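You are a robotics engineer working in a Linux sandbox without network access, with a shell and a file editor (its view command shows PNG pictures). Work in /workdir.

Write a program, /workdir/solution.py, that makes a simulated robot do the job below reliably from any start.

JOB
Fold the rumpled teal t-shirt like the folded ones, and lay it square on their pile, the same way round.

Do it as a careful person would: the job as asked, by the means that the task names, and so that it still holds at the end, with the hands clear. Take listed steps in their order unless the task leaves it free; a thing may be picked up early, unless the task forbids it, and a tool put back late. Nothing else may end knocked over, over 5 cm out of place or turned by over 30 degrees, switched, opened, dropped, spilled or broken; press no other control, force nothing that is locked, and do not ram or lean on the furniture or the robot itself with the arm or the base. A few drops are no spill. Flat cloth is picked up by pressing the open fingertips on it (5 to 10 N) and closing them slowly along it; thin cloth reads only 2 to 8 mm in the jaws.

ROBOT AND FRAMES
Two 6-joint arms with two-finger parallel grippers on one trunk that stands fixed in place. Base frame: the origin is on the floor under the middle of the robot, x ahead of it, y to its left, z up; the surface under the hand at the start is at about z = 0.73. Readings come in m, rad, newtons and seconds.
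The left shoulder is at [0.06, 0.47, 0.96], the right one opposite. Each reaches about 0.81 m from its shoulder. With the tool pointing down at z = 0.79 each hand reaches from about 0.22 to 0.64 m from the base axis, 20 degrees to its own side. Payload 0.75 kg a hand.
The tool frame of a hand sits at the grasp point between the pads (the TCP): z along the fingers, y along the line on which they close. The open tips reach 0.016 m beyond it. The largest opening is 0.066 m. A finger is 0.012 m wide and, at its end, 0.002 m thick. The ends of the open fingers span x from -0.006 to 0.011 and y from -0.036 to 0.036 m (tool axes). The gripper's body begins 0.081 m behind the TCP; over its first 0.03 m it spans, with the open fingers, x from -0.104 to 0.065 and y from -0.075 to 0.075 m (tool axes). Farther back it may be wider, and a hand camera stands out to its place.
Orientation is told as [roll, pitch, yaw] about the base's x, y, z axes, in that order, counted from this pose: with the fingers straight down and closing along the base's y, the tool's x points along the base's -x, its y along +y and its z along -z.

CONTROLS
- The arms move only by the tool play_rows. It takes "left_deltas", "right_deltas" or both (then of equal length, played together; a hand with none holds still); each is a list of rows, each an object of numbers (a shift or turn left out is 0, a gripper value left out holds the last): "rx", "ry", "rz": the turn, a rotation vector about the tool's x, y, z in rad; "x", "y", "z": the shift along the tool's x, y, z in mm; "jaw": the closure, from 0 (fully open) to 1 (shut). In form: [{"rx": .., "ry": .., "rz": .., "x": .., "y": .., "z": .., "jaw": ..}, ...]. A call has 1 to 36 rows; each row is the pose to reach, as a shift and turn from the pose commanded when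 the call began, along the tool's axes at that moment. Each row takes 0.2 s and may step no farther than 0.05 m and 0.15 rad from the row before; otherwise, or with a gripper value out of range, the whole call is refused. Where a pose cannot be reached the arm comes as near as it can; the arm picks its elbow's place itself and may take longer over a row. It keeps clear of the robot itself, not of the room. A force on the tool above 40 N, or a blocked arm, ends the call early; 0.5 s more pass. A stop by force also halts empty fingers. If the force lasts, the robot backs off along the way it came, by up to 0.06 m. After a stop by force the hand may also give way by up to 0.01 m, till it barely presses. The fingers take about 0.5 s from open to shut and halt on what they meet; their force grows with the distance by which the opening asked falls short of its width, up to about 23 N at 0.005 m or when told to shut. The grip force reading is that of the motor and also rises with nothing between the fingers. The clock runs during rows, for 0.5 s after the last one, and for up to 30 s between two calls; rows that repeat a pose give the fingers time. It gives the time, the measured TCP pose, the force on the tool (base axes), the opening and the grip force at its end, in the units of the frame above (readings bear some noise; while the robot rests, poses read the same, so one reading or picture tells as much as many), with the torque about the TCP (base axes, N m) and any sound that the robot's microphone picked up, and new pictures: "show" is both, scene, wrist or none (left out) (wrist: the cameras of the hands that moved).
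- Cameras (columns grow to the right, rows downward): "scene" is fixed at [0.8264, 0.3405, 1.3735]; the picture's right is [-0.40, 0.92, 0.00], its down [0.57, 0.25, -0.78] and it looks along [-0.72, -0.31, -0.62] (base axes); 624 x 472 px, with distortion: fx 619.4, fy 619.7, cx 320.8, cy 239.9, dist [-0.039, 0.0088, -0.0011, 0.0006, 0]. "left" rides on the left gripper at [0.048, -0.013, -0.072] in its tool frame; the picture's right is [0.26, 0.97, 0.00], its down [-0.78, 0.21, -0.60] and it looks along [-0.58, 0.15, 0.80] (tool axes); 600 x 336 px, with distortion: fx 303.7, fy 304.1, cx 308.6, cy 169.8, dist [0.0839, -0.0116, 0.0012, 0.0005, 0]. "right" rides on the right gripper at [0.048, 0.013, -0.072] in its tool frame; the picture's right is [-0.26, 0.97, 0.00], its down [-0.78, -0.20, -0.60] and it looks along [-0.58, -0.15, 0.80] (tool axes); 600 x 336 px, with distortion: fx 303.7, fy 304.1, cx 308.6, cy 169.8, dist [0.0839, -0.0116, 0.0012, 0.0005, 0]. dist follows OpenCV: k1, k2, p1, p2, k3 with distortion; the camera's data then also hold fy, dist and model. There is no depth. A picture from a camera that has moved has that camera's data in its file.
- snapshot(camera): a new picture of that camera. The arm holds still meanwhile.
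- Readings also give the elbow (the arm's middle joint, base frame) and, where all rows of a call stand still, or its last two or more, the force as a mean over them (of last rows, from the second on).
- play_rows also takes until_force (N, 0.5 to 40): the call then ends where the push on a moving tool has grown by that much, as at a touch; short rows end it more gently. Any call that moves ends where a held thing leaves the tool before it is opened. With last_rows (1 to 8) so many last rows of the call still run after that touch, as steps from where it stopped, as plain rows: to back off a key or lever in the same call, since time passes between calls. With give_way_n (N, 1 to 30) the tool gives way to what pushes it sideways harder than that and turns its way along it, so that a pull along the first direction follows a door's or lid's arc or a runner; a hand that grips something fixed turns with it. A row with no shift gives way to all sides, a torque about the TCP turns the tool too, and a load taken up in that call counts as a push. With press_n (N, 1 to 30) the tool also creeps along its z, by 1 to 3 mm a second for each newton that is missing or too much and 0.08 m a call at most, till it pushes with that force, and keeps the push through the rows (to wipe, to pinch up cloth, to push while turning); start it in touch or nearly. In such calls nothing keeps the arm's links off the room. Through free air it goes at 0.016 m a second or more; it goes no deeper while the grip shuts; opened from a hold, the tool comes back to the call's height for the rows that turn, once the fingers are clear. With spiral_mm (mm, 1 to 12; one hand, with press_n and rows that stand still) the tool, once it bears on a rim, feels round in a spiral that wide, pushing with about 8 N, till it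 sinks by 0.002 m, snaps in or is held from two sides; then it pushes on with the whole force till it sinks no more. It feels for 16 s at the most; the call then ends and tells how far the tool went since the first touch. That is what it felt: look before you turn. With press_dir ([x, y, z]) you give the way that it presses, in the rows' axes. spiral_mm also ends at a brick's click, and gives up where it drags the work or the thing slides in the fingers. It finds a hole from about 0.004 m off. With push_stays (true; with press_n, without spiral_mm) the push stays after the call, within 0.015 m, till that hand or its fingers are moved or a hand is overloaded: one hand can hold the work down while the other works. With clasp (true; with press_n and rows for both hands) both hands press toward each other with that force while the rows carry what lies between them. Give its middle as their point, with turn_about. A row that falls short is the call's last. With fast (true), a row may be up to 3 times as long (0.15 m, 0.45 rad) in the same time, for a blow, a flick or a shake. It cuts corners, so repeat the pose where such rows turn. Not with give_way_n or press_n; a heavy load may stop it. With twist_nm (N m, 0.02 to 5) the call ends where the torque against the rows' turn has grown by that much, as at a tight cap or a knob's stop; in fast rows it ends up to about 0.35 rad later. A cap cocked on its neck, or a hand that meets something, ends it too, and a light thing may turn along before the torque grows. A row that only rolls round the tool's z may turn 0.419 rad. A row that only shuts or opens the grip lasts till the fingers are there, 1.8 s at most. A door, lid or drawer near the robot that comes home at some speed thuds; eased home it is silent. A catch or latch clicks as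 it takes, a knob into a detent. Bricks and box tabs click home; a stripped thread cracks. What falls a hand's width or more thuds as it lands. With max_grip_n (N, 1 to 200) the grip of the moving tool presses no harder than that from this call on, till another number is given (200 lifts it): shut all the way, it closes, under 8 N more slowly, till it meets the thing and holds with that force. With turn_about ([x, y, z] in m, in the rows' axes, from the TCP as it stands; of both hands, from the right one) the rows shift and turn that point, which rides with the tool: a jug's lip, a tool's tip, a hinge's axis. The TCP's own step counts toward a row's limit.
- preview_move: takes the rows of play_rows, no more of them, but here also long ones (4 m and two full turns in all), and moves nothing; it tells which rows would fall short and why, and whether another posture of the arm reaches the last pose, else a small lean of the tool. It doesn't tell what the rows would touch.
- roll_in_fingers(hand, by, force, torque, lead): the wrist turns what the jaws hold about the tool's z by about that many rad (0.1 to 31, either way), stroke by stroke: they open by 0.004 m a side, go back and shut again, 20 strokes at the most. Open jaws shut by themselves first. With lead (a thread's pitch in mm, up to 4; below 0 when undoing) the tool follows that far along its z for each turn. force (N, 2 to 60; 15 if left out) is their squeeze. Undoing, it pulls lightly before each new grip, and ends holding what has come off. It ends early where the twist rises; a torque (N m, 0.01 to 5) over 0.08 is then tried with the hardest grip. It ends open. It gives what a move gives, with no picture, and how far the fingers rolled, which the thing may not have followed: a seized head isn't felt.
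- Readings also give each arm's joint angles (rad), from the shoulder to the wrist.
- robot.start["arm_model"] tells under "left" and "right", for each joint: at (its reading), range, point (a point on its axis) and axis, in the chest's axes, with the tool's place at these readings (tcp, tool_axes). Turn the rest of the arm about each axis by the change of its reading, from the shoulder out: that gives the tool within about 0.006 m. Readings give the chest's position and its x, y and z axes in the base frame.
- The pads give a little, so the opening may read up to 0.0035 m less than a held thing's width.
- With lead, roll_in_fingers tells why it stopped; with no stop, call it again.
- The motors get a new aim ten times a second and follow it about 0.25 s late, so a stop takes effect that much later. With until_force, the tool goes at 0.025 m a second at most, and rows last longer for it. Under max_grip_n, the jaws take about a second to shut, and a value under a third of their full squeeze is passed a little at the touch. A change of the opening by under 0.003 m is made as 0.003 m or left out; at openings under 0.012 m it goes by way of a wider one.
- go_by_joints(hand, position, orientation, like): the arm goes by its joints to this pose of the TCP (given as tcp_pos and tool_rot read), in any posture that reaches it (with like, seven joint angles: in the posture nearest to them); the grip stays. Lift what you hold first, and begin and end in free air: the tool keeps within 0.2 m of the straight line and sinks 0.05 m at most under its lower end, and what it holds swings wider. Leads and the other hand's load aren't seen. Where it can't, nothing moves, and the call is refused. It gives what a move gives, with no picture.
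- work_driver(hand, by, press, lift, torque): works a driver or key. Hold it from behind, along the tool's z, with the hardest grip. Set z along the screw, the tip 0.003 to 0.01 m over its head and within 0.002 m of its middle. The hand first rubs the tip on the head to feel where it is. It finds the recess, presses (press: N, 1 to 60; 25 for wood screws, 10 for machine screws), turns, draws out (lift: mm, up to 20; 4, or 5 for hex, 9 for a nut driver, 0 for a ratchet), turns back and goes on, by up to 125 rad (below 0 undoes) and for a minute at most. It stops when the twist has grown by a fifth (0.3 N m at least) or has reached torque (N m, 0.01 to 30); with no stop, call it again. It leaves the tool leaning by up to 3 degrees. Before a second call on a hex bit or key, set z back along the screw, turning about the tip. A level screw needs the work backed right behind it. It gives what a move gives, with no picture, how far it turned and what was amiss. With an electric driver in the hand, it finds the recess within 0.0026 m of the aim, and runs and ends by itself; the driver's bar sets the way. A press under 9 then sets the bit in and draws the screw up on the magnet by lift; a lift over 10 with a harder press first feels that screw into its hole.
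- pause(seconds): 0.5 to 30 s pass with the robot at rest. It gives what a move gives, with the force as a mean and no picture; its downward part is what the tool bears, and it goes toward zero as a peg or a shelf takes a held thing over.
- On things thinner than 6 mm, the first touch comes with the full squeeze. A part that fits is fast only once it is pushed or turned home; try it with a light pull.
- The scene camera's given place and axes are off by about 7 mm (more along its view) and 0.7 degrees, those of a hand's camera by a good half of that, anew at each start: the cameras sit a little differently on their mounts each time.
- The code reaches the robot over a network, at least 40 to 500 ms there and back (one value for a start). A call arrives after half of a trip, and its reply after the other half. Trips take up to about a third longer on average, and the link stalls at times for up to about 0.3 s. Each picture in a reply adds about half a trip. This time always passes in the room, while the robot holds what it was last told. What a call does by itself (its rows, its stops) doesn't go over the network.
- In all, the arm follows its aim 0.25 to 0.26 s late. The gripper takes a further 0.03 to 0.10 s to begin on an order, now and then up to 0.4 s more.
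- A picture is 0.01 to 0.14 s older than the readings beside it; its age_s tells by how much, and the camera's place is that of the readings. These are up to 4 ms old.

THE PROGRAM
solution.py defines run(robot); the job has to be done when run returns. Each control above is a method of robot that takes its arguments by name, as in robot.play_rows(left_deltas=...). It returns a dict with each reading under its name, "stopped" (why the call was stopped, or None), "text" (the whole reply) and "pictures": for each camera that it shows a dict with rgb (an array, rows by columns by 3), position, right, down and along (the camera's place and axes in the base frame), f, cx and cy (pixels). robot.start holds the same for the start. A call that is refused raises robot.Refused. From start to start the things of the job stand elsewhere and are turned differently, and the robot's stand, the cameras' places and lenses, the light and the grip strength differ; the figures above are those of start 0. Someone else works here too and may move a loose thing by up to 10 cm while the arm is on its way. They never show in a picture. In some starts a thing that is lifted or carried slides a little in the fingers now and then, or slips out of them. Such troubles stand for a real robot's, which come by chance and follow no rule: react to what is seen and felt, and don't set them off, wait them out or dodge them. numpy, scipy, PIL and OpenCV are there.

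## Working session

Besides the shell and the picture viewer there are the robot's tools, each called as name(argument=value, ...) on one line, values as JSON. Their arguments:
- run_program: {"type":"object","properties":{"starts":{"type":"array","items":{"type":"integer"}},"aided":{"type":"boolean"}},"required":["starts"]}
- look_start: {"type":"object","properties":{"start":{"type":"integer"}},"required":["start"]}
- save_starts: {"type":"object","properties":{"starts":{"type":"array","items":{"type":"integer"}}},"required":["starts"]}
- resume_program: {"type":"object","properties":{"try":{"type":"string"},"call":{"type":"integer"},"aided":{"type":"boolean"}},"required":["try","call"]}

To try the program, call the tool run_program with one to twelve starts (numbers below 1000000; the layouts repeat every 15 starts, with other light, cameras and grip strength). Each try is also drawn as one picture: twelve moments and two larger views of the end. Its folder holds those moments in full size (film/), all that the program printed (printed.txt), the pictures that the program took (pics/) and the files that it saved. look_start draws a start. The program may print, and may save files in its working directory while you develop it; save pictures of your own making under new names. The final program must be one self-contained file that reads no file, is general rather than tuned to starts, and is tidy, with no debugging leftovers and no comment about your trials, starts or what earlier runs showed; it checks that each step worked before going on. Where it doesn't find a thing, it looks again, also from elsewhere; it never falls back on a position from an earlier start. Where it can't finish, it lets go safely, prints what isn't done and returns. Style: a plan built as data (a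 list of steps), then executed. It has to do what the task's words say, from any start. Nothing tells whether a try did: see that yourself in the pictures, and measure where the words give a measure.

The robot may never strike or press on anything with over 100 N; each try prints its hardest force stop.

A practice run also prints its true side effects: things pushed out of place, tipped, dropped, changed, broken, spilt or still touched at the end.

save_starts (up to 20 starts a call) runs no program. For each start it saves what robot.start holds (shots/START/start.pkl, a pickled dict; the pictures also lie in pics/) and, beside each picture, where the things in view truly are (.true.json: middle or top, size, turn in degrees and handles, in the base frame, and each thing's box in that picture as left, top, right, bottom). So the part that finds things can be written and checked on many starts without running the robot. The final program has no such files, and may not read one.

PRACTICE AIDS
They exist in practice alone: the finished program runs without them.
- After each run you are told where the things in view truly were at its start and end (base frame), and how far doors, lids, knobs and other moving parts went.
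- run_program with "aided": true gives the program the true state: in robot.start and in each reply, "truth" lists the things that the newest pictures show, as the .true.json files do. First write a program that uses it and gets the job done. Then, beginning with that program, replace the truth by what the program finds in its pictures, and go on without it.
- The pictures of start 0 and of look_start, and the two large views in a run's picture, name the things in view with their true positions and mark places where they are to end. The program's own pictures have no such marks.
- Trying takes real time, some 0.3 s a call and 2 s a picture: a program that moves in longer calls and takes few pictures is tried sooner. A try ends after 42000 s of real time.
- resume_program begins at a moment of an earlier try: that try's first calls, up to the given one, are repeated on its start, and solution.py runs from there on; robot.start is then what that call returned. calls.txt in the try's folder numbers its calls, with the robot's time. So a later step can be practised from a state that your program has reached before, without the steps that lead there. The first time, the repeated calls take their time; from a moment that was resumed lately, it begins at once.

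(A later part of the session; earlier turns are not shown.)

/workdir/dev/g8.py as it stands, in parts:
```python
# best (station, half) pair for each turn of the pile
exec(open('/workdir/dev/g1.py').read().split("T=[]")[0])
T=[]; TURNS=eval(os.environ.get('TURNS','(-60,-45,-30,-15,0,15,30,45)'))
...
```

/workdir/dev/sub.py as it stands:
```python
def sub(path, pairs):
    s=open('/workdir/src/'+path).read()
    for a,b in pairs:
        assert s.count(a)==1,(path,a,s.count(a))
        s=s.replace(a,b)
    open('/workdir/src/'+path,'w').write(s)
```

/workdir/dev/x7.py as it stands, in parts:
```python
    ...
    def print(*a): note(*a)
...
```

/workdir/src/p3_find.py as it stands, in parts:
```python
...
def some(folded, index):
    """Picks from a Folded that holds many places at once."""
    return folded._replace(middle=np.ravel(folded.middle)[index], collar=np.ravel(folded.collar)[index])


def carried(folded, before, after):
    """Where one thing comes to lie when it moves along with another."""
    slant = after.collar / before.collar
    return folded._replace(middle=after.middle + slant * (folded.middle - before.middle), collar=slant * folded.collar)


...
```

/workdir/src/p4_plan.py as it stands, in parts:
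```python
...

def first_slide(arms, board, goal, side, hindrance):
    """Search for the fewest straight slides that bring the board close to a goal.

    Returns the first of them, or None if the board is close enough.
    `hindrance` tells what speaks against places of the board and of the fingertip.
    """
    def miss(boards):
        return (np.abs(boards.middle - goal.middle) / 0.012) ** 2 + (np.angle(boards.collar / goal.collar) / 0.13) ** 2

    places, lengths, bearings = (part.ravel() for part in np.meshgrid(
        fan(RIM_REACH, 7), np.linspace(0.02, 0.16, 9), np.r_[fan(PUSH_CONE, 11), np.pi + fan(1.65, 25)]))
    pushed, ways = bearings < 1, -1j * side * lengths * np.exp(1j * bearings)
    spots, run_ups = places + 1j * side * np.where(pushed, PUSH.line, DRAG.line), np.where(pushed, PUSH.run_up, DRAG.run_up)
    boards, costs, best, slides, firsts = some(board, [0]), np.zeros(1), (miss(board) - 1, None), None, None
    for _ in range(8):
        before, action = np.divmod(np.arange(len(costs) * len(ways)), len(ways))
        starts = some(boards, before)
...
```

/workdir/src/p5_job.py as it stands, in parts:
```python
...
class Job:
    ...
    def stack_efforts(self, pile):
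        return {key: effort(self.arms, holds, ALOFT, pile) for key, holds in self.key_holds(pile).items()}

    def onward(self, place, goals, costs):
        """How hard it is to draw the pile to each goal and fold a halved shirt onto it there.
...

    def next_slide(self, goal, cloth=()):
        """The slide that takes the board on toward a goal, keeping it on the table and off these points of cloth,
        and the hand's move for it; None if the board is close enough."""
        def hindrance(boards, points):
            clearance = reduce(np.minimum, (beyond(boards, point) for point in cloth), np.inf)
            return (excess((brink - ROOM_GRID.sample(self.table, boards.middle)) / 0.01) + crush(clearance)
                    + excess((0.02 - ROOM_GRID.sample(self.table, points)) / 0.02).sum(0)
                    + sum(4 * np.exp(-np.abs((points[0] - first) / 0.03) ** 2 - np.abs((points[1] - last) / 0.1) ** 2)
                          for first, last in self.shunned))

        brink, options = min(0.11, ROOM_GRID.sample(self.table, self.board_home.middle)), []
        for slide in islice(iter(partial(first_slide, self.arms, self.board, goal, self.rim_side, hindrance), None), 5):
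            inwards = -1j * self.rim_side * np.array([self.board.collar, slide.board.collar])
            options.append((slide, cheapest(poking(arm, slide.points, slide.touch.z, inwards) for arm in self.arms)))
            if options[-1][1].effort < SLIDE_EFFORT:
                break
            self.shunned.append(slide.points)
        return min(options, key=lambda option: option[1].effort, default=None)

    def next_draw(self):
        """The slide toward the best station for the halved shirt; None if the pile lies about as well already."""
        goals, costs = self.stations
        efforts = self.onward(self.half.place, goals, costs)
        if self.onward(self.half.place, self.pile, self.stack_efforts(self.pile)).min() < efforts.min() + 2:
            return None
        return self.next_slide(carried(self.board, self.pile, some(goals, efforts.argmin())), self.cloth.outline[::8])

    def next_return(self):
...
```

```bash
cd /workdir; cat src/p1_arm.py
```

```text
"""Fold the teal t-shirt like the ones on the pile and lay it square on top of them.

The arms are first calibrated against the grain of the table. The shirt is shaken out, laid flat by
its hem and halved; its sides are folded under as it is laid on the pile. That takes both hands, so
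the pile is drawn within their reach on its board and slid back afterwards. After every step the
robot looks at the shirt and goes on from the furthest step of PLAN whose result it sees.

Points on the table are complex numbers x + iy in the base frame; a direction is one of length 1.
"""
from collections import namedtuple
from functools import cached_property, partial, reduce
from itertools import islice

import cv2
import numpy as np
from scipy.spatial.transform import Rotation

TABLE_Z = 0.73
UP = np.array([0.0, 0.0, 1.0])


class Setback(Exception):
    """A step did not work out."""


class OutOfReach(Setback):
    """A step cannot be done where the shirt lies now."""


# ---------------------------------------------------------------- geometry

def at(point, z):
    point = np.asarray(point)
    return np.stack(np.broadcast_arrays(point.real, point.imag, z), -1).astype(float)


def flat(position):
    return position[..., 0] + 1j * position[..., 1]


def unit(vector):
    return vector / np.abs(vector)


def turn(vector):
    return Rotation.from_rotvec(vector).as_matrix()


def turn_between(first, second):
    """The rotation vector, in the axes of `first`, that leads to `second`."""
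    return Rotation.from_matrix(first.T @ second).as_rotvec()


def excess(value):
    return np.maximum(value, 0.0) ** 2


FINGERS_DOWN = np.diag([-1.0, 1.0, -1.0])


def tool_axes(yaw, pitch=0.0, roll=0.0):
    """The hand's camera faces `yaw`; the fingers lean ahead by `pitch` and to the left by `roll`."""
    angles = np.stack(np.broadcast_arrays(yaw, -np.asarray(pitch), roll), -1)
    matrices = Rotation.from_euler("ZYX", angles.reshape(-1, 3)).as_matrix()
    return matrices.reshape(angles.shape[:-1] + (3, 3)) @ FINGERS_DOWN


# ---------------------------------------------------------------- arms

ELBOW = np.array([0.0596, 0.0, 0.3])
UPPER_ARM, ELBOW_OFFSET = np.linalg.norm(ELBOW), np.arctan2(ELBOW[0], ELBOW[2])
FOREARM, HAND, FINGERTIP, JAW_SPAN = 0.3, 0.2, 0.016, 0.066
WRIST_REACH, FULL_STRETCH = 0.58, 0.598
STAND_FRONT, STAND_TOP = 0.175, 0.85
GRIPPER_BODY = np.array([(x, side * y, z) for side in (1, -1) for x, y, z in (
    (0.068, 0.03, -0.081), (0.03, 0.075, -0.081), (-0.03, 0.075, -0.081), (-0.104, 0.03, -0.081),
    (-0.118, 0.02, -0.12), (0.07, 0.02, -0.12), (0.0, 0.055, -0.04), (0.0, 0.04, -HAND))])
# Expected size of an arm's errors: joint offsets, shift and tilt of its base, shift and turn of its camera.
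ERROR_SIZES = np.array([0.01, 0.01, 0.012, 0.04, 0.04, 0.07] + [0.004, 0.004, 0.012, 0.004, 0.004]
                       + [0.004] * 3 + [0.007] * 3)
ARM_ERRORS = 11

Pose = namedtuple("Pose", "position axes")


class Wall(namedtuple("Wall", "point outward")):
    """An edge of the table beyond which other furniture may stand."""

    def beyond(self, points):
        return ((points - self.point) / self.outward).real


def gripper_body(position, axes):
    return position[..., None, :] + GRIPPER_BODY @ np.swapaxes(axes, -1, -2)


class Arm:
    """Kinematics of one arm, and the difference between where it reads and where it truly is."""

    def __init__(self, name, side):
        self.name, self.side = name, side
        self.shoulder = np.array([0.06, 0.47 * side, 0.96])
        self.errors = np.zeros(len(ERROR_SIZES))
        self.opening, self.walls = JAW_SPAN, []
        self.read = self.angles = self.width = self.command = self.goal = self.trim = self.fingers = None

    def take_reading(self, reply):
        axes = Rotation.from_euler("xyz", reply[f"{self.name}_tool_rot"]).as_matrix() @ FINGERS_DOWN
        self.read = Pose(np.array(reply[f"{self.name}_tcp_pos"]), axes)
        self.angles = np.delete(reply[f"{self.name}_joint angles"], 2)
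        self.angles[[0, 3, 5]] *= -self.side
        self.width = reply[f"{self.name}_gripper_width"]

    def stay(self):
        """Take the place where the hand has come to rest as the one commanded."""
        self.command, self.goal, self.trim = self.read, self.pose(), np.zeros(3)

    def settle(self):
        """From now on make up for how far the hand rests from its goal; False if that is too far."""
        miss = self.goal.position - self.pose().position
        close = np.linalg.norm(miss) < 0.035
        self.trim = self.trim + close * miss
        return close

    def links(self, angles):
        """A point on each joint's axis, that axis, and the pose of the tool."""
        position, axes, points, hinges = self.shoulder, np.eye(3), [], []
        for angle, hinge, link in zip(angles, np.eye(3)[[2, 1, 1, 2, 1, 2]],
                                      (0 * UP, ELBOW, FOREARM * UP, 0 * UP, 0 * UP, HAND * UP)):
            points.append(position)
            hinges.append(axes @ hinge)
            axes = axes @ turn(angle * hinge)
            position = position + axes @ link
        return np.array(points), np.array(hinges), Pose(position, axes)

    def solve(self, position, axes):
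        """Joint angles for any number of poses, and the distance of the wrist from the shoulder."""
        wrist = position - HAND * axes[..., 2] - self.shoulder
        distance = np.linalg.norm(wrist, axis=-1)
        swing = np.angle(flat(wrist))
        bend = np.arccos(np.clip((distance ** 2 - UPPER_ARM ** 2 - FOREARM ** 2) / (2 * UPPER_ARM * FOREARM), -1, 1))
        lean = np.arctan2(np.abs(flat(wrist)), wrist[..., 2]) - np.angle(UPPER_ARM + FOREARM * np.exp(1j * bend))
        out = np.exp(1j * swing)
        forearm = np.stack([at(out * np.cos(lean + bend), -np.sin(lean + bend)), at(1j * out, 0.0),
                            at(out * np.sin(lean + bend), np.cos(lean + bend))], -2)
        hand = forearm @ axes
        return np.stack([swing, lean - ELBOW_OFFSET, bend + ELBOW_OFFSET,
                         np.arctan2(hand[..., 1, 2], hand[..., 0, 2]), np.arccos(np.clip(hand[..., 2, 2], -1, 1)),
                         np.arctan2(hand[..., 2, 1], -hand[..., 2, 0])], -1), distance

    def strain(self, position, axes, floor=TABLE_Z, pile=None):
        """Grows from 0 as a pose nears the arm's limits or the gripper nears the floor, the pile, the stand or a wall."""
        angles, distance = self.solve(position, axes)
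        body = gripper_body(position, axes)
        if pile:
            floor = np.where(beyond(pile, flat(body).T).T < 0.02, pile.top - 0.005, floor)
        off_stand = np.minimum(np.maximum(body[..., 0] - STAND_FRONT, body[..., 2] - STAND_TOP).min(-1),
                               np.maximum(position[..., 0] - STAND_FRONT - 0.01, position[..., 2] - STAND_TOP))
        berth = np.interp(body[..., 2], (0.97, 1.0, 1.15, 1.25), (0.065, 0.0, 0.0, -0.3))
        walls = sum(excess((berth + wall.beyond(flat(body))).max(-1) / 0.012) for wall in self.walls)
        return (walls + excess((distance - WRIST_REACH) / 0.015) + excess((np.abs(angles[..., 0]) - 1.6) / 0.2)
                + excess((angles[..., 1] - 1.12) / 0.07)
                + excess((angles[..., 2] - 2.9) / 0.12) + excess((np.abs(angles[..., 3]) - 2.0) / 0.4)
                + excess((angles[..., 4] - 2.0) / 0.12) + excess((0.45 - angles[..., 4]) / 0.2)
                + excess((np.abs(angles[..., 5]) - 2.8) / 0.15)
                + excess((floor + 0.03 - body[..., 2]).max(-1) / 0.012) + excess((0.037 - off_stand) / 0.01))

    def error_slope(self, angles, point):
        """How each of the errors shifts and turns something that rides on the hand at this point."""
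        points, hinges, tool = self.links(angles)
        eye, zero = np.eye(3), np.zeros((3, 3))
        tilt = np.cross(eye[:2], point - at(0.4, TABLE_Z)).T
        return np.block([[np.cross(hinges, point - points).T, eye, tilt, tool.axes, zero],
                         [hinges.T, zero, eye[:, :2], zero, tool.axes]])

    def corrected(self, pose, angles, sign):
        twist = sign * self.error_slope(angles, pose.position)[:, :ARM_ERRORS] @ self.errors[:ARM_ERRORS]
        return Pose(pose.position + twist[:3], turn(twist[3:]) @ pose.axes)

    def pose(self):
        """Where the tool truly is."""
        return self.corrected(self.read, self.angles, 1)

    def aim(self, pose):
        """The pose to command so that the tool truly comes to this one, as far as the arm is long enough."""
        position, axes = self.corrected(pose, self.solve(*pose)[0], -1)
        wrist = position + self.trim - HAND * axes[:, 2] - self.shoulder
        return Pose(position + self.trim - wrist * max(1 - FULL_STRETCH / np.linalg.norm(wrist), 0.0), axes)


# ---------------------------------------------------------------- motion

ROW_SHIFT, ROW_TURN, ROWS_PER_CALL, FAST_PACE = 0.045, 0.135, 36, 3

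# Where the hands go next ({arm: Pose}), how wide they open on the way, and in how many rows at least.
Way = namedtuple("Way", "poses opening rows", defaults=(None, 1))


def rows_needed(first, second):
    return max(np.linalg.norm(second.position - first.position) / ROW_SHIFT,
               np.linalg.norm(turn_between(first.axes, second.axes)) / ROW_TURN)


def straight(arm, start, end, share):
    return Pose(start.position + share * (end.position - start.position),
                start.axes @ turn(share * turn_between(start.axes, end.axes)))


def by_joints(arm, start, end, share):
    """Between two poses in free air; the hand does not dip on the way."""
    first, last = arm.solve(*start)[0], arm.solve(*end)[0]
    position, axes = arm.links(first + share * (last - first))[2]
    lowest = min(start.position[2] + share * (end.position[2] - start.position[2]), 1.0)
    return Pose(position + max(lowest - position[2], 0.0) * UP, axes)


class Body:
    """Moves both arms through true poses and keeps their readings."""

    def __init__(self, robot):
        self.robot = robot
        self.arms = self.left, self.right = Arm("left", 1), Arm("right", -1)
        self.reply = robot.start
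        for arm in self.arms:
            arm.take_reading(robot.start)
            arm.stay()

    def move(self, *ways, between=straight, show=None, **options):
        """Go through the ways; returns why the robot stopped early, or None."""
        arms = [arm for arm in self.arms if any(arm in way.poses for way in ways)]
        paths = {arm: [(arm.goal, arm.opening)] for arm in arms}
        pace = FAST_PACE if options.get("fast") else 1
        for way in ways:
            ends = {arm: (paths[arm][-1][0], way.poses.get(arm) or paths[arm][-1][0]) for arm in arms}
            samples = [[between(arm, *ends[arm], k / 8) for k in range(9)] for arm in arms]
            count = max(way.rows, int(np.ceil(8 / pace * max(rows_needed(*pair) for poses in samples
                                                             for pair in zip(poses, poses[1:])))))
            for arm in arms:
                before = paths[arm][-1][1]
                after = way.opening if way.opening is not None and arm in way.poses else before
                paths[arm] += [(between(arm, *ends[arm], k / count), before + (after - before) * k / count)
                               for k in range(1, count + 1)]
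        return self.play({arm: path[1:] for arm, path in paths.items()}, pace, show, **options)

    def play(self, paths, pace, show, **options):
        length = len(next(iter(paths.values())))
        for first in range(0, length, ROWS_PER_CALL):
            call = dict(options)
            if show and first + ROWS_PER_CALL >= length:
                call["show"] = show
            for arm, path in paths.items():
                call[f"{arm.name}_deltas"] = self.rows(arm, path[first:first + ROWS_PER_CALL], pace)
            self.reply = self.robot.play_rows(**call)
            for arm in self.arms:
                arm.take_reading(self.reply)
            short = [arm for arm in paths if any(key.startswith(f"{arm.name} hand out") for key in self.reply)]
            behind = max(np.linalg.norm(arm.read.position - arm.command.position) for arm in paths) > 0.04
            stopped = self.reply["stopped"] or ("a hand fell short" if short and behind else None)
            for arm in paths if stopped else short:
                arm.stay()
            if stopped:
                return stopped
        return None

    @staticmethod
    def rows(arm, path, pace):
        origin, rows = arm.command, []
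        for arm.goal, arm.opening in path:
            aim = arm.aim(arm.goal)
            arm.command = straight(arm, arm.command, aim, 1 / max(rows_needed(arm.command, aim) / (1.08 * pace), 1))
            numbers = [*1000 * origin.axes.T @ (arm.command.position - origin.position),
                       *turn_between(origin.axes, arm.command.axes), np.clip(1 - arm.opening / JAW_SPAN, 0, 1)]
            rows.append(dict(zip(("x", "y", "z", "rx", "ry", "rz", "jaw"), map(float, numbers))))
        return rows

    def views(self):
        """The hand cameras' pictures of the last reply."""
        pictures = self.reply.get("pictures") or {}
        return [View(arm, pictures[arm.name]) for arm in self.arms if arm.name in pictures]
```

```bash
cd /workdir; cat dev/mk.sh dev/x7.py dev/x9.py dev/y.py dev/g1.sh dev/sub.py; ls dev; cat dev/g1.py 2>/dev/null
```

```text
#!/bin/bash
cd /workdir; cat src/p*.py dev/wrap.py "${@/#/dev/}" > solution.py
plain_run, plain_print = run, print
def instrument(robot):
    global PLAN, print
    def print(*a): note(*a)
    def wrap(name, before=None, after=None):
        inner = getattr(Job, name)
        def outer(job, *a, **k):
            old = robot.tag
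            if before: before(job, *a, **k)
            try: return inner(job, *a, **k)
            finally:
                if after: after(job, *a, **k)
                robot.tag = old
        setattr(Job, name, outer)
    def tag(t): return lambda job, *a, **k: setattr(robot, 'tag', t)
    def looked(job):
        if job.cloth is not None: note(f'  [{len(robot.log)-1}] {(time.time()-T0)/60:.0f}min', seen(job))
        save(job, robot)
        if time.time()-T0 > LIMIT*60: raise TimeoutError
    def made(job, r): robot.arms = job.arms; JOB.append(job); RESTORE and restore(job); SETUP(job)
    wrap('__init__', after=made); wrap('look', tag('look'), looked); wrap('survey', tag('survey'))
    wrap('measure_pile', tag('pile'), lambda job, near: job.pile and note('    pile', np.round(job.pile.middle, 3), round(np.degrees(np.angle(job.pile.collar))), rigid(robot)))
    wrap('perform', lambda job, move, *a, **k: note(f'    cost {move.effort:.1f}+{move.drawback:.1f}', np.round([move.holds[0].middle, move.holds[-1].middle], 2), np.degrees(np.angle([move.holds[0].line, move.holds[-1].line])).round()))
    wrap('slide', lambda job, sl, move: note(f'    [{len(robot.log)}] slide {"P" if sl.touch is PUSH else "D"}{next(iter(move.poses[0])).name[0]}{move.effort:.0f} sh{len(job.shunned)}', np.round((move.holds[0]-job.board.middle)/job.board.collar, 3), np.round((move.holds[1]-move.holds[0])/job.board.collar, 3), '->', np.round(sl.board.middle, 3), round(np.degrees(np.angle(sl.board.collar)))))
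    wrap('pinch', after=lambda job, poses, o: note('    grip', [a.width for a in poses]))
    wrap('let_go', lambda job, arms, *a: note('    held', [a.width for a in arms]))
    wrap('pull_taut', after=lambda job, *a: note('    span', round(np.linalg.norm(np.subtract(*[a.goal.position + FINGERTIP * a.goal.axes[:, 2] for a in job.arms])), 3)))
    for step in PLAN: wrap(step.act.__name__, tag(step.act.__name__))
    PLAN = [s._replace(act=getattr(Job, s.act.__name__), name=s.act.__name__) for s in PLAN]
LIMIT = 200; JOB = []; RESTORE = True; SETUP = lambda job: None
def run(robot):
    robot = Logged(robot); instrument(robot); vary()
    try: plain_run(robot)
    except TimeoutError: note('TIME')
    except Exception: note(traceback.format_exc()[-900:]); plain_print('CRASH')
    finally:
        save(JOB[0], robot); note(teal_truth(robot), rigid(robot))
    plain_print(' '.join(l.strip()[:12] for l in open('notes.txt') if l[0] not in ' {' or 'setback' in l))
def run(robot):
    robot = Logged(robot); instrument(robot); job = Job(robot); inner = robot.play_rows
    def play(**k):
        if robot.tag in SCENE: k['show'] = 'both' if k.get('show') else 'scene'
        return inner(**k)
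    robot.play_rows = play
    try: script(job, robot)
    except Exception: note(traceback.format_exc()[-700:])
    finally: save(job, robot); note(teal_truth(robot), rigid(robot))
    plain_print(open('notes.txt').read()[-100:])
SCENE = ()
def script(job, robot):
    body = job.body
    job.view_from({a: posture(a, *OVERVIEWS[-1]) for a in job.arms})
    job.measure_pile(job.pile.middle)
    move, end = job.next_slide(job.board._replace(middle=0.45-0.24j, collar=np.exp(1j * np.radians(-20))))
    above, first, last, away = move.poses
    arm, aside = next(iter(first)), at(0.015j * job.rim_side * job.board.collar, 0.0)
    job.travel(above, 0.0)
    body.move(Way(shifted(first, aside + 0.012 * UP), rows=10), Way(shifted(first, 0.5 * aside + 0.008 * UP))); arm.settle()
    body.move(Way(shifted(first, 0.005 * UP)), Way(first), show='both')
    opt = lambda: dict(press_n=10, press_dir=(-arm.command.axes[2]).tolist(), push_stays=True, show='both')
    body.move(Way(first, rows=8), **opt())
    for k in range(1, 6):
        body.move(Way(shifted(first, k * 0.12 * (last[arm].position - first[arm].position)), rows=2), **opt())
cd /workdir
(OUT=a python dev/g1.py $1 $2 $3 $4 > /tmp/a.txt 2>&1 &  OUT=b python dev/g1.py $5 $6 $7 $8 > /tmp/b.txt 2>&1; wait); cat /tmp/a.txt /tmp/b.txt | grep -v "^   BAD" | cut -c1-300; python -c "
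import cv2,numpy as np
cv2.imwrite('/workdir/viz/a.png',np.vstack([cv2.imread('/workdir/viz/a.png'),cv2.imread('/workdir/viz/b.png')]))"
def sub(path, pairs):
    s=open('/workdir/src/'+path).read()
    for a,b in pairs:
        assert s.count(a)==1,(path,a,s.count(a))
        s=s.replace(a,b)
    open('/workdir/src/'+path,'w').write(s)
base0.py
base1.py
c1.py
c2.py
c3.py
cal0.py
cal1.py
cal2.py
chain.py
chain2.py
dry.py
e1.py
e2.py
e3.py
e4.py
e5.py
e6.py
e7.py
err_31.pkl
err_46.pkl
f0.py
f1.py
f10.py
f11.py
f12.py
f13.py
f14.py
f15.py
f16.py
f17.py
f18.py
f19.py
f2.py
f20.py
f3.py
f4.py
f5.py
f6.py
f7.py
f8.py
f9.py
fake.py
fake_truth.py
g1.py
g1.sh
g2.py
g3.py
g4.py
g5.py
g6.py
g7.py
g8.py
g9.py
h1.py
h2.py
h3.py
h4.py
i0.py
i1.py
i2.py
i3.py
i4.py
i5.py
mk.sh
sheet.py
sub.py
t1.py
t10.py
t2.py
t3.py
t4.py
t5.py
t6.py
t7.py
t8.py
t9.py
v1.py
v10.py
v2.py
v3.py
v4.py
v5.py
v6.py
v7.py
v8.py
v9.py
vis0.py
why.py
wrap.py
x1.py
x2.py
x3.py
x4.py
x5.py
x6.py
x7.py
x8.py
x9.py
y.py
# synthetic pipeline through the planner
exec(open('/workdir/dev/f0.py').read())
sys.path.insert(0,'/workdir/dev'); from dry import Fake
def synth(poly,emblem=None,z=0.735):
    c=Cloth.__new__(Cloth); g=CLOTH_GRID; i=(np.array(poly)-g.low)/g.cell
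    m=cv2.fillPoly(np.zeros(g.shape,np.uint8),[np.round(np.stack([i.imag,i.real],1)).astype(np.int32)],1)>0
    c.mask=m; c.area=m.sum()*4e-6; c.whole=True; c.middle=g.points[m].mean(); c.depth=g.depth(m); c.outline=evenly(g.place_of(outline_of(m))); c.emblem=emblem; c.z=z
    return c
Cloth.has_moved=lambda s,v:False
def shirt(hem,way,cut=0):
    h=np.array([cut+0.159j,0.29+0.159j,0.27+0.21j,0.34+0.24j,0.395+0.15j,0.43+0.055j,0.42])-cut
    return hem+way*np.r_[h,h.conj()[::-1]]
T=[]; FS=first_slide
R=[r for r in runs('011') if len(sys.argv)<2 or r[-3:] in sys.argv[1:]]
for r in R:
    log,arms,views=load(r); S=state(r); V=views(4,5,6)
    f=Fake(globals(),log[0]); job=Job(f); job.table=S['table']; job.pile=job.home=Folded(*S['pile']); job.board=job.board_home=Folded(job.pile.middle+job.pile.collar*(0.005+0.005j),job.pile.collar,0.21,0.25,0.738); job.views_from(OVERVIEWS[-1:])
    for a in job.arms: a.walls=far_edges(job.table)
    job.cloth=Cloth(V,0.75)
    t=Tile(V,0.52-0.08j,0.52,0.73,380,r[-3:]); t.line(ROOM_GRID.place_of(outline_of(job.room()>0)),(255,255,255),True)
    M=[]; P=job.perform
    def perform(move,*a,**k): M.append(move); print('  %.1f+%.0f'%(move.effort,move.drawback),'(%.0fs)'%(time.time()-t0),end=''); P(move._replace(effort=0),*a,**k); job.views_from(OVERVIEWS)
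    job.perform=perform; print(r[-3:],'eff %.1f'%job.pinch_effort(*job.cloth.tips(0.024),LOOSE),end='')
    def frame():
        h,p=M[-1].holds[-1],M[-1].holds[-2]; return h.middle,unit(p.middle-h.middle),h.line
    def setf(hem,way,cut=0,col=(0,0,255)):
        p=shirt(hem,way,cut); job.cloth=synth(p,hem+way*(0.284-cut)); t.line(p,col,True); return Front(job.cloth,hem+way*(0.43-cut),way)
    if not job.is_at_hand():
        t0=time.time(); tips=job.cloth.tips(0.024); job.fetch(); a,b=M[-1].holds[0].middle,M[-1].holds[-1].middle; t.line([a,b],(0,255,255)); o=max(tips,key=lambda p:abs(p-a))
        if abs(o-b)>0.44: o=b+0.44*unit(o-b)
        job.cloth=synth([b,(o+b)/2+0.2j*(o-b),o,(o+b)/2-0.2j*(o-b)])
    t0=time.time(); job.shake_out(); m,a,l=frame(); t.line(m+a*np.array([0.22j,-0.22j,0.25-0.16j,0.25+0.16j]),(0,0,0),True)
    job.hem=m+a*np.array([0.25-0.159j,0.25+0.159j]); job.cloth.emblem=None
    t0=time.time(); job.lay_flat(); m,a,l=frame(); job.front=setf(m,a)
    t0=time.time(); job.halve(); m,a,l=frame(); job.half=setf(m-0.02*a,a,0.2,(0,255,0)); t.dot([flat(tip_of(x,M[-1].holds[-1])) for x in job.arms],(0,255,0))
    rnd=np.random.default_rng(1); SL=job.slide; last=[None]
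    def slide(sl,mv):
        e=sl.board
        last[0]=e._replace(middle=e.middle+0.004*complex(*rnd.normal(size=2)),collar=e.collar*np.exp(0.04j*rnd.normal())); t.line(mv.holds,(255,0,255) if job.on_pile else (255,255,0))
        print(' [%s%.0f%s %.2f,%.2f %.0f]'%('PD'[sl.touch is DRAG]+next(iter(mv.poses[0])).name[0],mv.effort,'*'*len(job.shunned),e.middle.real,e.middle.imag,np.degrees(np.angle(e.collar))),end=''); job.shunned.clear(); SL(sl,mv)
    def measure(near):
        if last[0]: job.pile,job.board=carried(job.pile,job.board,last[0]),last[0]
        job.views_from(OVERVIEWS[-1:])
    job.slide=slide; job.measure_pile=measure; print('\n    ',end='')
    job.draw_pile(); st=job.pile; t.line(box(st),(0,128,255),True); t.line([st.middle,st.middle+0.1*st.collar],(0,128,255))
    print(' clear %.3f'%beyond(st,job.cloth.outline).min(),end='')
    t0=time.time(); job.stack()
    for arm,col in zip(job.arms,((255,0,0),(0,0,255))): t.dot([flat(tip_of(arm,M[-1].holds[k])) for k in (0,-1)],col)
    h=M[-1].holds[-1]; side=int(np.sign(((h.middle-st.middle)/st.collar).imag)); job.loose_side=lambda: -side
    job.cloth=synth(shirt(st.middle+st.collar*(-0.116+0.033j*side),st.collar,0.2),st.middle+st.collar*(-0.03+0.033j*side)); job.on_pile=True; t0=time.time(); job.tuck()
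    print('\n    ',end=''); job.return_pile(); print(' home',job.is_pile_home(),'%.3f'%abs(job.board.middle-job.board_home.middle),end=''); print('  bad',f.bad,'t',round(f.t),'mem',__import__('resource').getrusage(0).ru_maxrss//1024,flush=True); T.append(t)
sheet(T,4,os.environ.get('OUT','a'))
```

```bash
cd /workdir; cat dev/wrap.py dev/f0.py | cut -c1-260; cat src/p3_find.py | sed -n 1,140p
```

```text
# ==== development wrapper
import os, pickle, time, builtins
np.set_printoptions(precision=3, suppress=True, linewidth=160)
START = int(os.getcwd().split('start')[-1].split('_')[0]) if 'start' in os.getcwd() else 0
T0 = time.time()
def trace(*a):
    with open('trace.txt', 'a') as f: builtins.print(*a, file=f)
class Logged:
    def __init__(s, robot):
        s.r, s.start, s.Refused, s.log, s.tag, s.arms = robot, robot.start, robot.Refused, [dict(robot.start, tag='start')], '', ()
    def play_rows(s, **k):
        o = s.r.play_rows(**k); n = len(k.get('left_deltas') or k.get('right_deltas'))
        s.log.append(dict(o, tag=s.tag, goal={a.name: tuple(a.goal) for a in s.arms}))
        extra = [f'{k}:{v}' for k, v in o.items() if not any(k.endswith(e) for e in ('_tcp_pos','_tool_rot','_force',' force','_moment','_width',' angles','_elbow','z of','position','axes','truth','pictures','text','time_s','goal','tag')) and v is not None]
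        trace(f"[{len(s.log)-1}] {s.tag} n={n} t={o.get('time_s')} real={time.time()-T0:.0f}", *[f"{a.name[0]}:{a.goal.position} e={(np.array(o[a.name+'_tcp_pos'])-a.command.position)*1000} F={o[a.name+'_ft_force']} w={o[a.name+'_gripper_width']}" for a in s.a
        return o
    def go_by_joints(s, **k):
        o = s.r.go_by_joints(**k); s.log.append(dict(o, tag=s.tag)); h = k['hand']
        trace(f"[{len(s.log)-1}] joints t={o.get('time_s')} e={(np.array(o[h+'_tcp_pos'])-k['position'])*1000}")
        return o
def save(job, robot):
    pickle.dump(robot.log, open('log.pkl', 'wb'))
    pickle.dump(dict(errors=[a.errors for a in job.arms], fingers=[a.fingers for a in job.arms], table=job.table, pile=job.pile and tuple(job.pile), home=job.home and tuple(job.home)), open('state.pkl', 'wb'))
import glob, traceback
def begin(robot):
    robot = Logged(robot); job = Job(robot); robot.arms = job.arms
    return robot, job
def restore(job):
    old = sorted(glob.glob(f'/workdir/runs/*_start{START}/state.pkl'))
    if not old: return False
    S = pickle.load(open(old[0], 'rb')); job.table = S['table']; job.pile = job.home = Folded(*S.get('home', S['pile'])); job.board = job.board_home = Folded(job.pile.middle + job.pile.collar * (0.005 + 0.005j), job.pile.collar, 0.21, 0.25, 0.738)
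    for a, e, f in zip(job.arms, S['errors'], S['fingers']): a.errors, a.fingers, a.walls = e, f, far_edges(job.table); a.stay()
    return True
def seen(job):
    c, f, p = job.cloth, job.front, job.package
    s = f'A {c.area:.3f}' + ('' if c.whole else ' part') + (' hem' if job.hem is not None else '')
    for n, f in (('flat', f), ('half', job.half)):
        if f: s += f' {n} L {f.length:.3f} hw {f.half_width(1):.3f} {f.half_width(-1):.3f} bow {f.bow:.3f} emb {((c.emblem-f.neck)/f.way).imag:.3f} over {((f.cloth.outline-f.neck)/f.way).real.max():.3f}'
    if p: s += f' pkg {p.width:.3f}x{p.length:.3f} out {beyond(p, c.outline).max():.3f}'
    if p and job.on_pile: s += f' off {np.round((p.middle-job.pile.middle)/job.pile.collar, 3)} {np.angle(p.collar/job.pile.collar):.2f}'
    return s
def note(*a):
    trace('##', *a)
    with open('notes.txt', 'a') as f: builtins.print(*a, file=f)
def rigid(robot):
    tr = {x['name']: x for o in robot.log for x in o.get('truth', [])}
    return ' '.join(f"{k.split()[-2 if 'shirt' in k else -1][0]}{tr[k]['centre'][:2]}{tr[k]['yaw']:.0f}" for k in ('linen board', 'folded orange t-shirt') if k in tr)
def teal_truth(robot):
    for o in robot.log[::-1]:
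        for t in o.get('truth', []):
            if 'teal' in t['name']: return {k: t[k] for k in ('centre', 'corners', 'top_z', 'neck') if k in t}
import sys,pickle,time,glob,os
exec(''.join(open(f).read() for f in sorted(glob.glob('/workdir/src/p*.py'))))
np.set_printoptions(precision=3,suppress=True,linewidth=170)
MEAN=[np.mean([pickle.load(open(f,'rb'))[k] for f in glob.glob('/workdir/dev/err_*.pkl')],0)*(np.arange(17)<11) for k in (0,1)]
def runs(pre): return sorted(glob.glob('/workdir/runs/'+pre+'*'),key=lambda r:(r[:17],int(r.split('start')[1].split('_')[0])))
def load(run):
    log=pickle.load(open(run+'/log.pkl','rb')); arms=[Arm('left',1),Arm('right',-1)]
    f=f"/workdir/dev/err_{run.split('start')[1].split('_')[0]}.pkl"; E=pickle.load(open(f,'rb')) if os.path.exists(f) else MEAN
    for a,e in zip(arms,E): a.errors=e.copy()
    if os.path.exists(run+'/state.pkl'):
        S=pickle.load(open(run+'/state.pkl','rb'))
        for a,e,f in zip(arms,S['errors'],S['fingers']): a.errors=e; a.fingers=f
    def views(*idx):
        out=[]
        for i in idx:
            o=log[i]
            for a in arms:
                if a.name in (o.get('pictures') or {}):
                    j=i
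                    while a.name+'_tcp_pos' not in log[j]: j-=1
                    a.take_reading(log[j]); v=View(a,o['pictures'][a.name]); v.r,v.g,v.b=np.moveaxis(v.rgb,-1,0); out.append(v)
        return out
    return log,arms,views
class Tile:
    def __init__(s,views,c,half,z=0.735,n=500,label=''):
        for v in views: v.r,v.g,v.b=np.moveaxis(v.rgb,-1,0)
        s.g=Grid(c-half*(1+1j),c+half*(1+1j),2*half/n); s.n=n
        s.im=np.ascontiguousarray(np.stack(mosaic(views,s.g,z,'b','g','r')[:3],-1)[:n,:n][::-1,::-1].astype(np.uint8)); s.text(label)
    def text(s,t,row=0): cv2.putText(s.im,t,(5,18+18*row),0,0.55,(255,255,255),2)
    def px(s,p): i=(p-s.g.low)/s.g.cell; return (int(round(s.n-1-i.imag)),int(round(s.n-1-i.real)))
    def dot(s,p,col=(0,0,255),r=3):
        for q in np.atleast_1d(p): cv2.circle(s.im,s.px(q),r,col,-1)
    def line(s,P,col=(0,0,255),closed=False): cv2.polylines(s.im,[np.array([s.px(p) for p in P])],closed,col,1)
def sheet(tiles,w=3,name='a'):
    t=[getattr(x,'im',x) for x in tiles]
    while len(t)%w: t.append(t[0]*0)
    cv2.imwrite(f'/workdir/viz/{name}.png',np.vstack([np.hstack(t[i:i+w]) for i in range(0,len(t),w)]))
def teal(o):
    t=[t for t in o.get('truth',[]) if 'teal' in t['name']]; return t[0] if t else None
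def box(F): return F.middle+F.collar*(np.array([1,1,-1,-1])*F.length/2+1j*np.array([1,-1,-1,1])*F.width/2)
def state(run): return pickle.load(open(run+'/state.pkl','rb'))


# ---------------------------------------------------------------- finding things

ROOM_GRID = Grid(0.05 - 0.9j, 1.2 + 0.7j, 0.004)
CLOTH_GRID = Grid(0.08 - 0.7j, 1.0 + 0.6j, 0.002)
CLOTH_Z = TABLE_Z + 0.005

# The small t-shirt as it lies flat.
HEM_WIDTH, SHIRT_LENGTH, NECK_TO_PRINT, NECK_DEPTH, SHOULDER_DROP = 0.318, 0.43, 0.146, 0.052, 0.02

# The board under the pile.
BOARD_WIDTH, BOARD_LENGTH, BOARD_Z = 0.21, 0.25, TABLE_Z + 0.008

# A folded shirt, or the board under it: its middle, the direction of its collar, its size and the height of its top.
Folded = namedtuple("Folded", "middle collar width length top")


def some(folded, index):
    """Picks from a Folded that holds many places at once."""
    return folded._replace(middle=np.ravel(folded.middle)[index], collar=np.ravel(folded.collar)[index])


def carried(folded, before, after):
    """Where one thing comes to lie when it moves along with another."""
    slant = after.collar / before.collar
    return folded._replace(middle=after.middle + slant * (folded.middle - before.middle), collar=slant * folded.collar)


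def corners_of(folded):
    return folded.middle + folded.collar * (np.array([1, 1, -1, -1]) * folded.length
                                            + np.array([1j, -1j, -1j, 1j]) * folded.width) / 2


def beyond(folded, points):
    """How far these points lie outside a folded shirt's box."""
    local = (points - folded.middle) / folded.collar
    return np.maximum(np.abs(local.real) - folded.length / 2, np.abs(local.imag) - folded.width / 2)


def mosaic(views, grid, z, *kinds):
    """Blend of the views' layers on a plane, the nearest and steepest counting most; and the views per cell."""
    total, weights, count = 0, 0, 0
    for view in views:
        seen, *layers = view.chart(grid, z, *(getattr(view, kind) for kind in kinds))
        weight = seen * (0.002 / view.footprint(grid.points)) ** 3
        total, weights, count = total + weight * np.array(layers), weights + weight, count + seen
    return (*(total / (weights + 1e-9)), count)


def find_table(views):
    """How far each cell of ROOM_GRID lies inside the table's edge.

    The table is where the views' grain agrees, and the wood of the same colour that adjoins it.
    """
    textures = np.array([grain(view)[0] for view in views])
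    pairs = np.abs(textures).sum(0) ** 2 - (textures ** 2).sum(0)
    agreement = blur(textures.sum(0) ** 2 - (textures ** 2).sum(0), 6) / (blur(pairs, 6) + 1)
    sure = morph(GRAIN_GRID.sample(np.pad(agreement[2:-2, 2:-2], 2), ROOM_GRID.points) > 0.65, cv2.MORPH_OPEN, 6)
    sure = filled(outline_of(morph(sure, cv2.MORPH_ERODE, 3)), ROOM_GRID.shape)
    if sure.sum() * ROOM_GRID.cell ** 2 < 0.06:
        return None
    wood, blueness, count = mosaic(views, ROOM_GRID, TABLE_Z, "wood", "blueness")
    alike = (wood > 0.7) & (count >= 2) & (blueness < np.median(blueness[sure & (wood > 0.7)]) + 0.11)
    _, patches = cv2.connectedComponents(morph(alike | sure, cv2.MORPH_OPEN, 6).astype(np.uint8))
    hull = cv2.convexHull(outline_of(patches == np.bincount(patches[sure]).argmax()))
    box = filled(cv2.boxPoints(cv2.minAreaRect(hull)).round().astype(np.int32)[:, None], ROOM_GRID.shape)
    return ROOM_GRID.depth(filled(hull, ROOM_GRID.shape) | morph(box, cv2.MORPH_OPEN, 28))


def far_edges(table):
    """The edges of the table that face away from the robot."""
    corners = ROOM_GRID.place_of(cv2.boxPoints(cv2.minAreaRect(outline_of(table > 0)))[:, None])
    middles = (corners + np.roll(corners, 1)) / 2
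    return [Wall(point, outward) for point, outward in zip(middles, unit(middles - corners.mean())) if outward.real > 0.3]


def spot_pile(views, table):
    """Roughly where the pile's top shirt lies."""
    orange, _ = mosaic(views, ROOM_GRID, TABLE_Z + 0.04, "orange")
    contour = outline_of(morph((orange > 0.5) & (table > -0.08), cv2.MORPH_OPEN, 6))
    if contour is None or cv2.contourArea(contour) * ROOM_GRID.cell ** 2 < 0.01:
        return None
    return ROOM_GRID.points[filled(contour, ROOM_GRID.shape)].mean()


def evenly(points):
    """An outline anticlockwise, smoothed, with a point every 2 mm."""
    if np.sum(points.conj() * np.roll(points, -1)).imag < 0:
        points = points[::-1]
    points = sum(np.roll(points, k) for k in (-1, 0, 1)) / 3
    arc = np.r_[0, np.cumsum(np.abs(np.roll(points, -1) - points))]
    return np.interp(np.arange(0, arc[-1], 0.002), arc, np.r_[points, points[:1]])


def fit_rectangle(points):
    """Middle, long direction, width and length of the box that most of an outline follows."""
    ways = np.exp(1j * np.radians(np.arange(0, 180, 0.5)))
    local = points * ways.conj()[:, None]
    low, high = (np.percentile([local.real, local.imag], share, axis=2) for share in (8, 92))
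    size = high - low
    off = np.minimum(np.abs([local.real, local.imag] - low[..., None]), np.abs([local.real, local.imag] - high[..., None]))
    best = np.argmin(np.where(size[0] >= size[1], np.minimum(off.min(0) ** 2, 0.008 ** 2).sum(1), np.inf))
    return complex(*(low + high)[:, best] / 2) * ways[best], ways[best], size[1, best], size[0, best]


def find_pile(views, near):
    """The pile's top shirt, from views that see it from different sides."""
    grid = Grid(near - 0.22 - 0.22j, near + 0.22 + 0.22j, 0.002)

    def agreement(z):
        charts = [view.chart(grid, z, view.orange) for view in views]
        count, hits = sum(seen for seen, _ in charts), sum(seen * orange for seen, orange in charts)
        return ((hits > count - 0.5) & (count >= 2)).sum() / (((hits > 0.5) & (count >= 2)).sum() + 1)

    z = max(TABLE_Z + np.arange(0.01, 0.12, 0.004), key=agreement)
    orange, shade, count = mosaic(views, grid, z, "orange", "shade")
    mask = morph(orange > 0.6, cv2.MORPH_OPEN, 2)
    contour = outline_of(mask)
    if contour is None or len(contour) < 200 or (grid.sample(count, grid.place_of(contour)) < 1).mean() > 0.03:
        return None
    outline = evenly(grid.place_of(contour))
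    middle, way, width, length = fit_rectangle(outline)
    inside = morph(mask, cv2.MORPH_ERODE, 3)
    lines = np.abs(blur(shade, 0.8) - blur(shade, 2.5))
    local = (grid.points - middle) / way
    ends = [lines[inside & (np.abs(local.imag) < 0.06) & (np.abs(sign * local.real - length / 2 + 0.035) < 0.03)].mean()
            for sign in (1, -1)]
    if not (0.12 < width < length < 0.3 and max(ends) > 1.3 * min(ends)):
        return None
    way = way if ends[0] > ends[1] else -way
    along = ((outline - middle) / way).real
    return Folded(middle + way * (along.max() - length / 2) / 2, way, width, along.max() + length / 2, z + 0.011)


def find_board(views, pile):
    """The board under a pile, by the edges of its paler wood; None unless a side and an end show."""
    grid = Grid(pile.middle - 0.24 - 0.24j, pile.middle + 0.24 + 0.24j, 0.002)
    rises, count = 0, 0
    for view in views:
```

```bash
cd /workdir; cp -r src src_s6; cat > /tmp/e.py <<'E'
exec(open('/workdir/dev/sub.py').read())
sub('p4_plan.py',[
('def first_slide(arms, board, goal, side, hindrance):','def first_slide(arms, board, goal, gain, side, hindrance):'),
('''    Returns the first of them, or None if the board is close enough.
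    `hindrance` tells what speaks against places of the board and of the fingertip.
    """
    def miss(boards):
        return (np.abs(boards.middle - goal.middle) / 0.012) ** 2 + (np.angle(boards.collar / goal.collar) / 0.13) ** 2
''','''    Returns the first of them, or None if the board is close enough. Getting there is worth at least `gain` slides.
    `hindrance` tells what speaks against places of the board and of the fingertip.
    """
    def distance(boards):
        return (np.abs(boards.middle - goal.middle) / 0.012) ** 2 + (np.angle(boards.collar / goal.collar) / 0.13) ** 2

    def miss(boards):
        return distance(boards) * max(1, gain / (distance(board) + 0.5))
'''),
])
sub('p5_job.py',[
('def next_slide(self, goal, cloth=()):','def next_slide(self, goal, gain=0.0, cloth=()):'),
('self.board, goal, self.rim_side, hindrance), None), 5)','self.board, goal, gain, self.rim_side, hindrance), None), 5)'),
('''        if self.onward(self.half.place, self.pile, self.stack_efforts(self.pile)).min() < efforts.min() + 2:
            return None
        return self.next_slide(carried(self.board, self.pile, some(goals, efforts.argmin())), self.cloth.outline[::8])
''','''        gain = self.onward(self.half.place, self.pile, self.stack_efforts(self.pile)).min() - efforts.min()
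        goal = carried(self.board, self.pile, some(goals, efforts.argmin()))
        return self.next_slide(goal, gain / 2, self.cloth.outline[::8]) if gain > 2 else None
'''),
])
E
python /tmp/e.py
cat > /tmp/p.py <<'E'
s=open('/workdir/dev/g1.py').read()
if 'NS=job.next_slide' not in s:
    s=s.replace("    job.slide=slide;","""    NS=job.next_slide
    def ns(goal,gain=0,cloth=()):
        if gain: print(' <%.0f %.2f,%.2f %.0f>'%(gain,goal.middle.real,goal.middle.imag,np.degrees(np.angle(goal.collar))),end='')
        return NS(goal,gain,cloth)
    job.next_slide=ns
    job.slide=slide;""")
    open('/workdir/dev/g1.py','w').write(s)
E
python /tmp/p.py; sed -i 's/cut -c1-300/cut -c1-600/' dev/g1.sh; time bash dev/g1.sh 105 106 107 109 108 112 113 116
```

```text
105 eff 2.2  2.9+5 (4s)  2.0+0 (6s)  0.3+15 (28s)
     <1940 0.52,-0.12 110> [Dr2 0.62,-0.17 48] <532 0.52,-0.12 110> [Dr2 0.55,-0.12 58] <104 0.54,-0.12 110> [Pr1 0.64,-0.16 85] <224 0.52,-0.12 110> [Dr2 0.54,-0.16 108] <6 0.54,-0.12 110> [Pr1 0.63,-0.16 112] <143 0.54,-0.12 110> [Dr1 0.55,-0.13 113] clear 0.039  9.4+1 (2s)  0.7+0 (1s)
     [Pr2 0.69,-0.16 97] [Dr1 0.59,-0.15 79] [Pr2 0.69,-0.26 74] [Pr1 0.73,-0.27 66] [Dr1 0.76,-0.23 56] home True 0.006  bad 0 t 346 mem 391
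106 eff 0.4  0.7+0 (4s)  1.1+0 (6s)  0.6+5 (26s)
     <604 0.44,-0.20 -47> [Dr1 0.35,-0.22 -11] <65 0.44,-0.20 -47> [Dl3 0.44,-0.20 -39] clear 0.030  3.1+0 (1s)  0.4+0 (1s)
     [Pl2 0.40,-0.25 -21] [Pr2 0.38,-0.36 6] [Dr2 0.43,-0.35 -4] home True 0.002  bad 0 t 221 mem 408
107 eff 0.1  0.3+0 (3s)  1.1+0 (6s)  1.0+7 (28s)
     <1995 0.44,-0.20 -42> [Dr1 0.39,-0.35 -11] <416 0.44,-0.20 -42> [Dr1 0.39,-0.22 -23] <19 0.44,-0.20 -42> [Dl2 0.43,-0.21 -35] clear 0.039  1.5+0 (1s)  0.4+0 (1s)
     [Pl2 0.39,-0.26 -20] [Pr1 0.39,-0.40 -2] [Pr1 0.37,-0.50 2] home True 0.002  bad 0 t 237 mem 415
109 eff 1.0  1.4+7 (5s)  2.0+0 (9s)  1.7+13 (34s)
     <3637 0.46,-0.18 -44> [Dr1 0.64,-0.34 43] <1902 0.46,-0.18 -44> [Dr1 0.52,-0.27 25] <686 0.46,-0.18 -44> [Dr1 0.44,-0.17 10] <58 0.46,-0.18 -44> [Pr2 0.46,-0.21 3] <97 0.46,-0.18 -44> [Dr1 0.45,-0.19 3] <60 0.46,-0.18 -44> [Dr1 0.47,-0.20 -3] <71 0.46,-0.18 -44> [Pr2 0.49,-0.24 -4] <152 0.46,-0.18 -44> [Dr1 0.43,-0.19 -5] <35 0.46,-0.18 -44> [Pr2 0.45,-0.21 -4] <73 0.46,-0.18 -44> [Dl1 0.47,-0.18 -21] <7 0.46,-0.18 -44> clear 0.025  10.8+11 (1s)   BAD row left 3 [ 0.329 -0.24   0.877] [-1.17  1.15  0.54 -0.33  0.5  -3.08] 0.597
  1.9+0 (0s)
     [Dl2 0.39,-0.14 -5] [Dl2 0.49,-0.03 -4] [Pl2 0.56,-0.14 11] [Pr2 0.67,-0.25 23] [Pr1 0.74,-0.34 45] [Pr1 0.79,-0.36 47] home True 0.006  bad 3 t 428 mem 417
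108 eff 0.0  0.4+0 (3s)  1.1+0 (5s)  0.9+7 (25s)
     <2063 0.44,-0.20 -45> [Dr1 0.39,-0.37 -14] <438 0.44,-0.20 -45> [Dr1 0.39,-0.23 -24] <34 0.44,-0.20 -45> [Dl2 0.44,-0.21 -42] clear 0.034  1.2+0 (1s)  0.5+0 (0s)
     [Pl2 0.40,-0.26 -27] [Pr1 0.40,-0.41 -17] [Pr1 0.41,-0.51 -2] home True 0.001  bad 0 t 237 mem 387
112 eff 5.2  5.8+8 (4s)  1.6+0 (7s)  1.8+13 (28s)
     <3565 0.46,-0.18 -42> [Dr1 0.63,-0.33 35] <1922 0.46,-0.18 -42> [Dr1 0.50,-0.25 23] <527 0.46,-0.18 -42> [Dr1 0.44,-0.18 11] <87 0.46,-0.18 -42> [Pr2 0.46,-0.22 5] <152 0.46,-0.18 -42> [Dr1 0.45,-0.18 -2] <35 0.46,-0.18 -42> [Pr2 0.46,-0.21 -5] <69 0.46,-0.18 -43> [Dr1 0.48,-0.22 -8] <74 0.46,-0.18 -42> [Dr1 0.43,-0.19 -6] <27 0.46,-0.18 -42> [Pr3 0.44,-0.22 -6] <66 0.46,-0.18 -42> [Dl1 0.47,-0.18 -26] <4 0.46,-0.18 -42> clear 0.028  7.8+8 (1s)  1.5+0 (1s)
     [Dl1 0.37,-0.11 -9] [Dl1 0.48,-0.01 -9] [Pl1 0.53,-0.14 12] [Pr2 0.63,-0.25 27] [Pr1 0.73,-0.35 42] [Pr1 0.78,-0.38 47] home True 0.005  bad 0 t 412 mem 408
113 eff 2.3  2.7+0 (3s)  1.1+0 (6s)  0.7+4 (26s)
     <346 0.46,-0.20 -43> [Dr1 0.38,-0.22 -18] <34 0.46,-0.20 -43> [Dl2 0.45,-0.19 -40] clear 0.045  3.1+0 (1s)  0.4+0 (0s)
     [Pl2 0.40,-0.25 -18] [Pr1 0.38,-0.30 -2] home True 0.006  bad 0 t 200 mem 414
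116 eff 91.1  0.6+4 (0s)  0.2+0 (4s)  1.3+0 (7s)  0.9+4 (30s)
     <386 0.44,-0.16 -32> [Dr1 0.39,-0.19 -13] <18 0.44,-0.16 -32> [Dl1 0.44,-0.16 -32] clear 0.038  5.1+1 (1s)  0.4+0 (1s)
     [Pl2 0.40,-0.25 -5] [Pr1 0.43,-0.31 -1] home True 0.009  bad 0 t 240 mem 417
real	3m20.069s
user	5m40.097s
sys	0m27.164s
```

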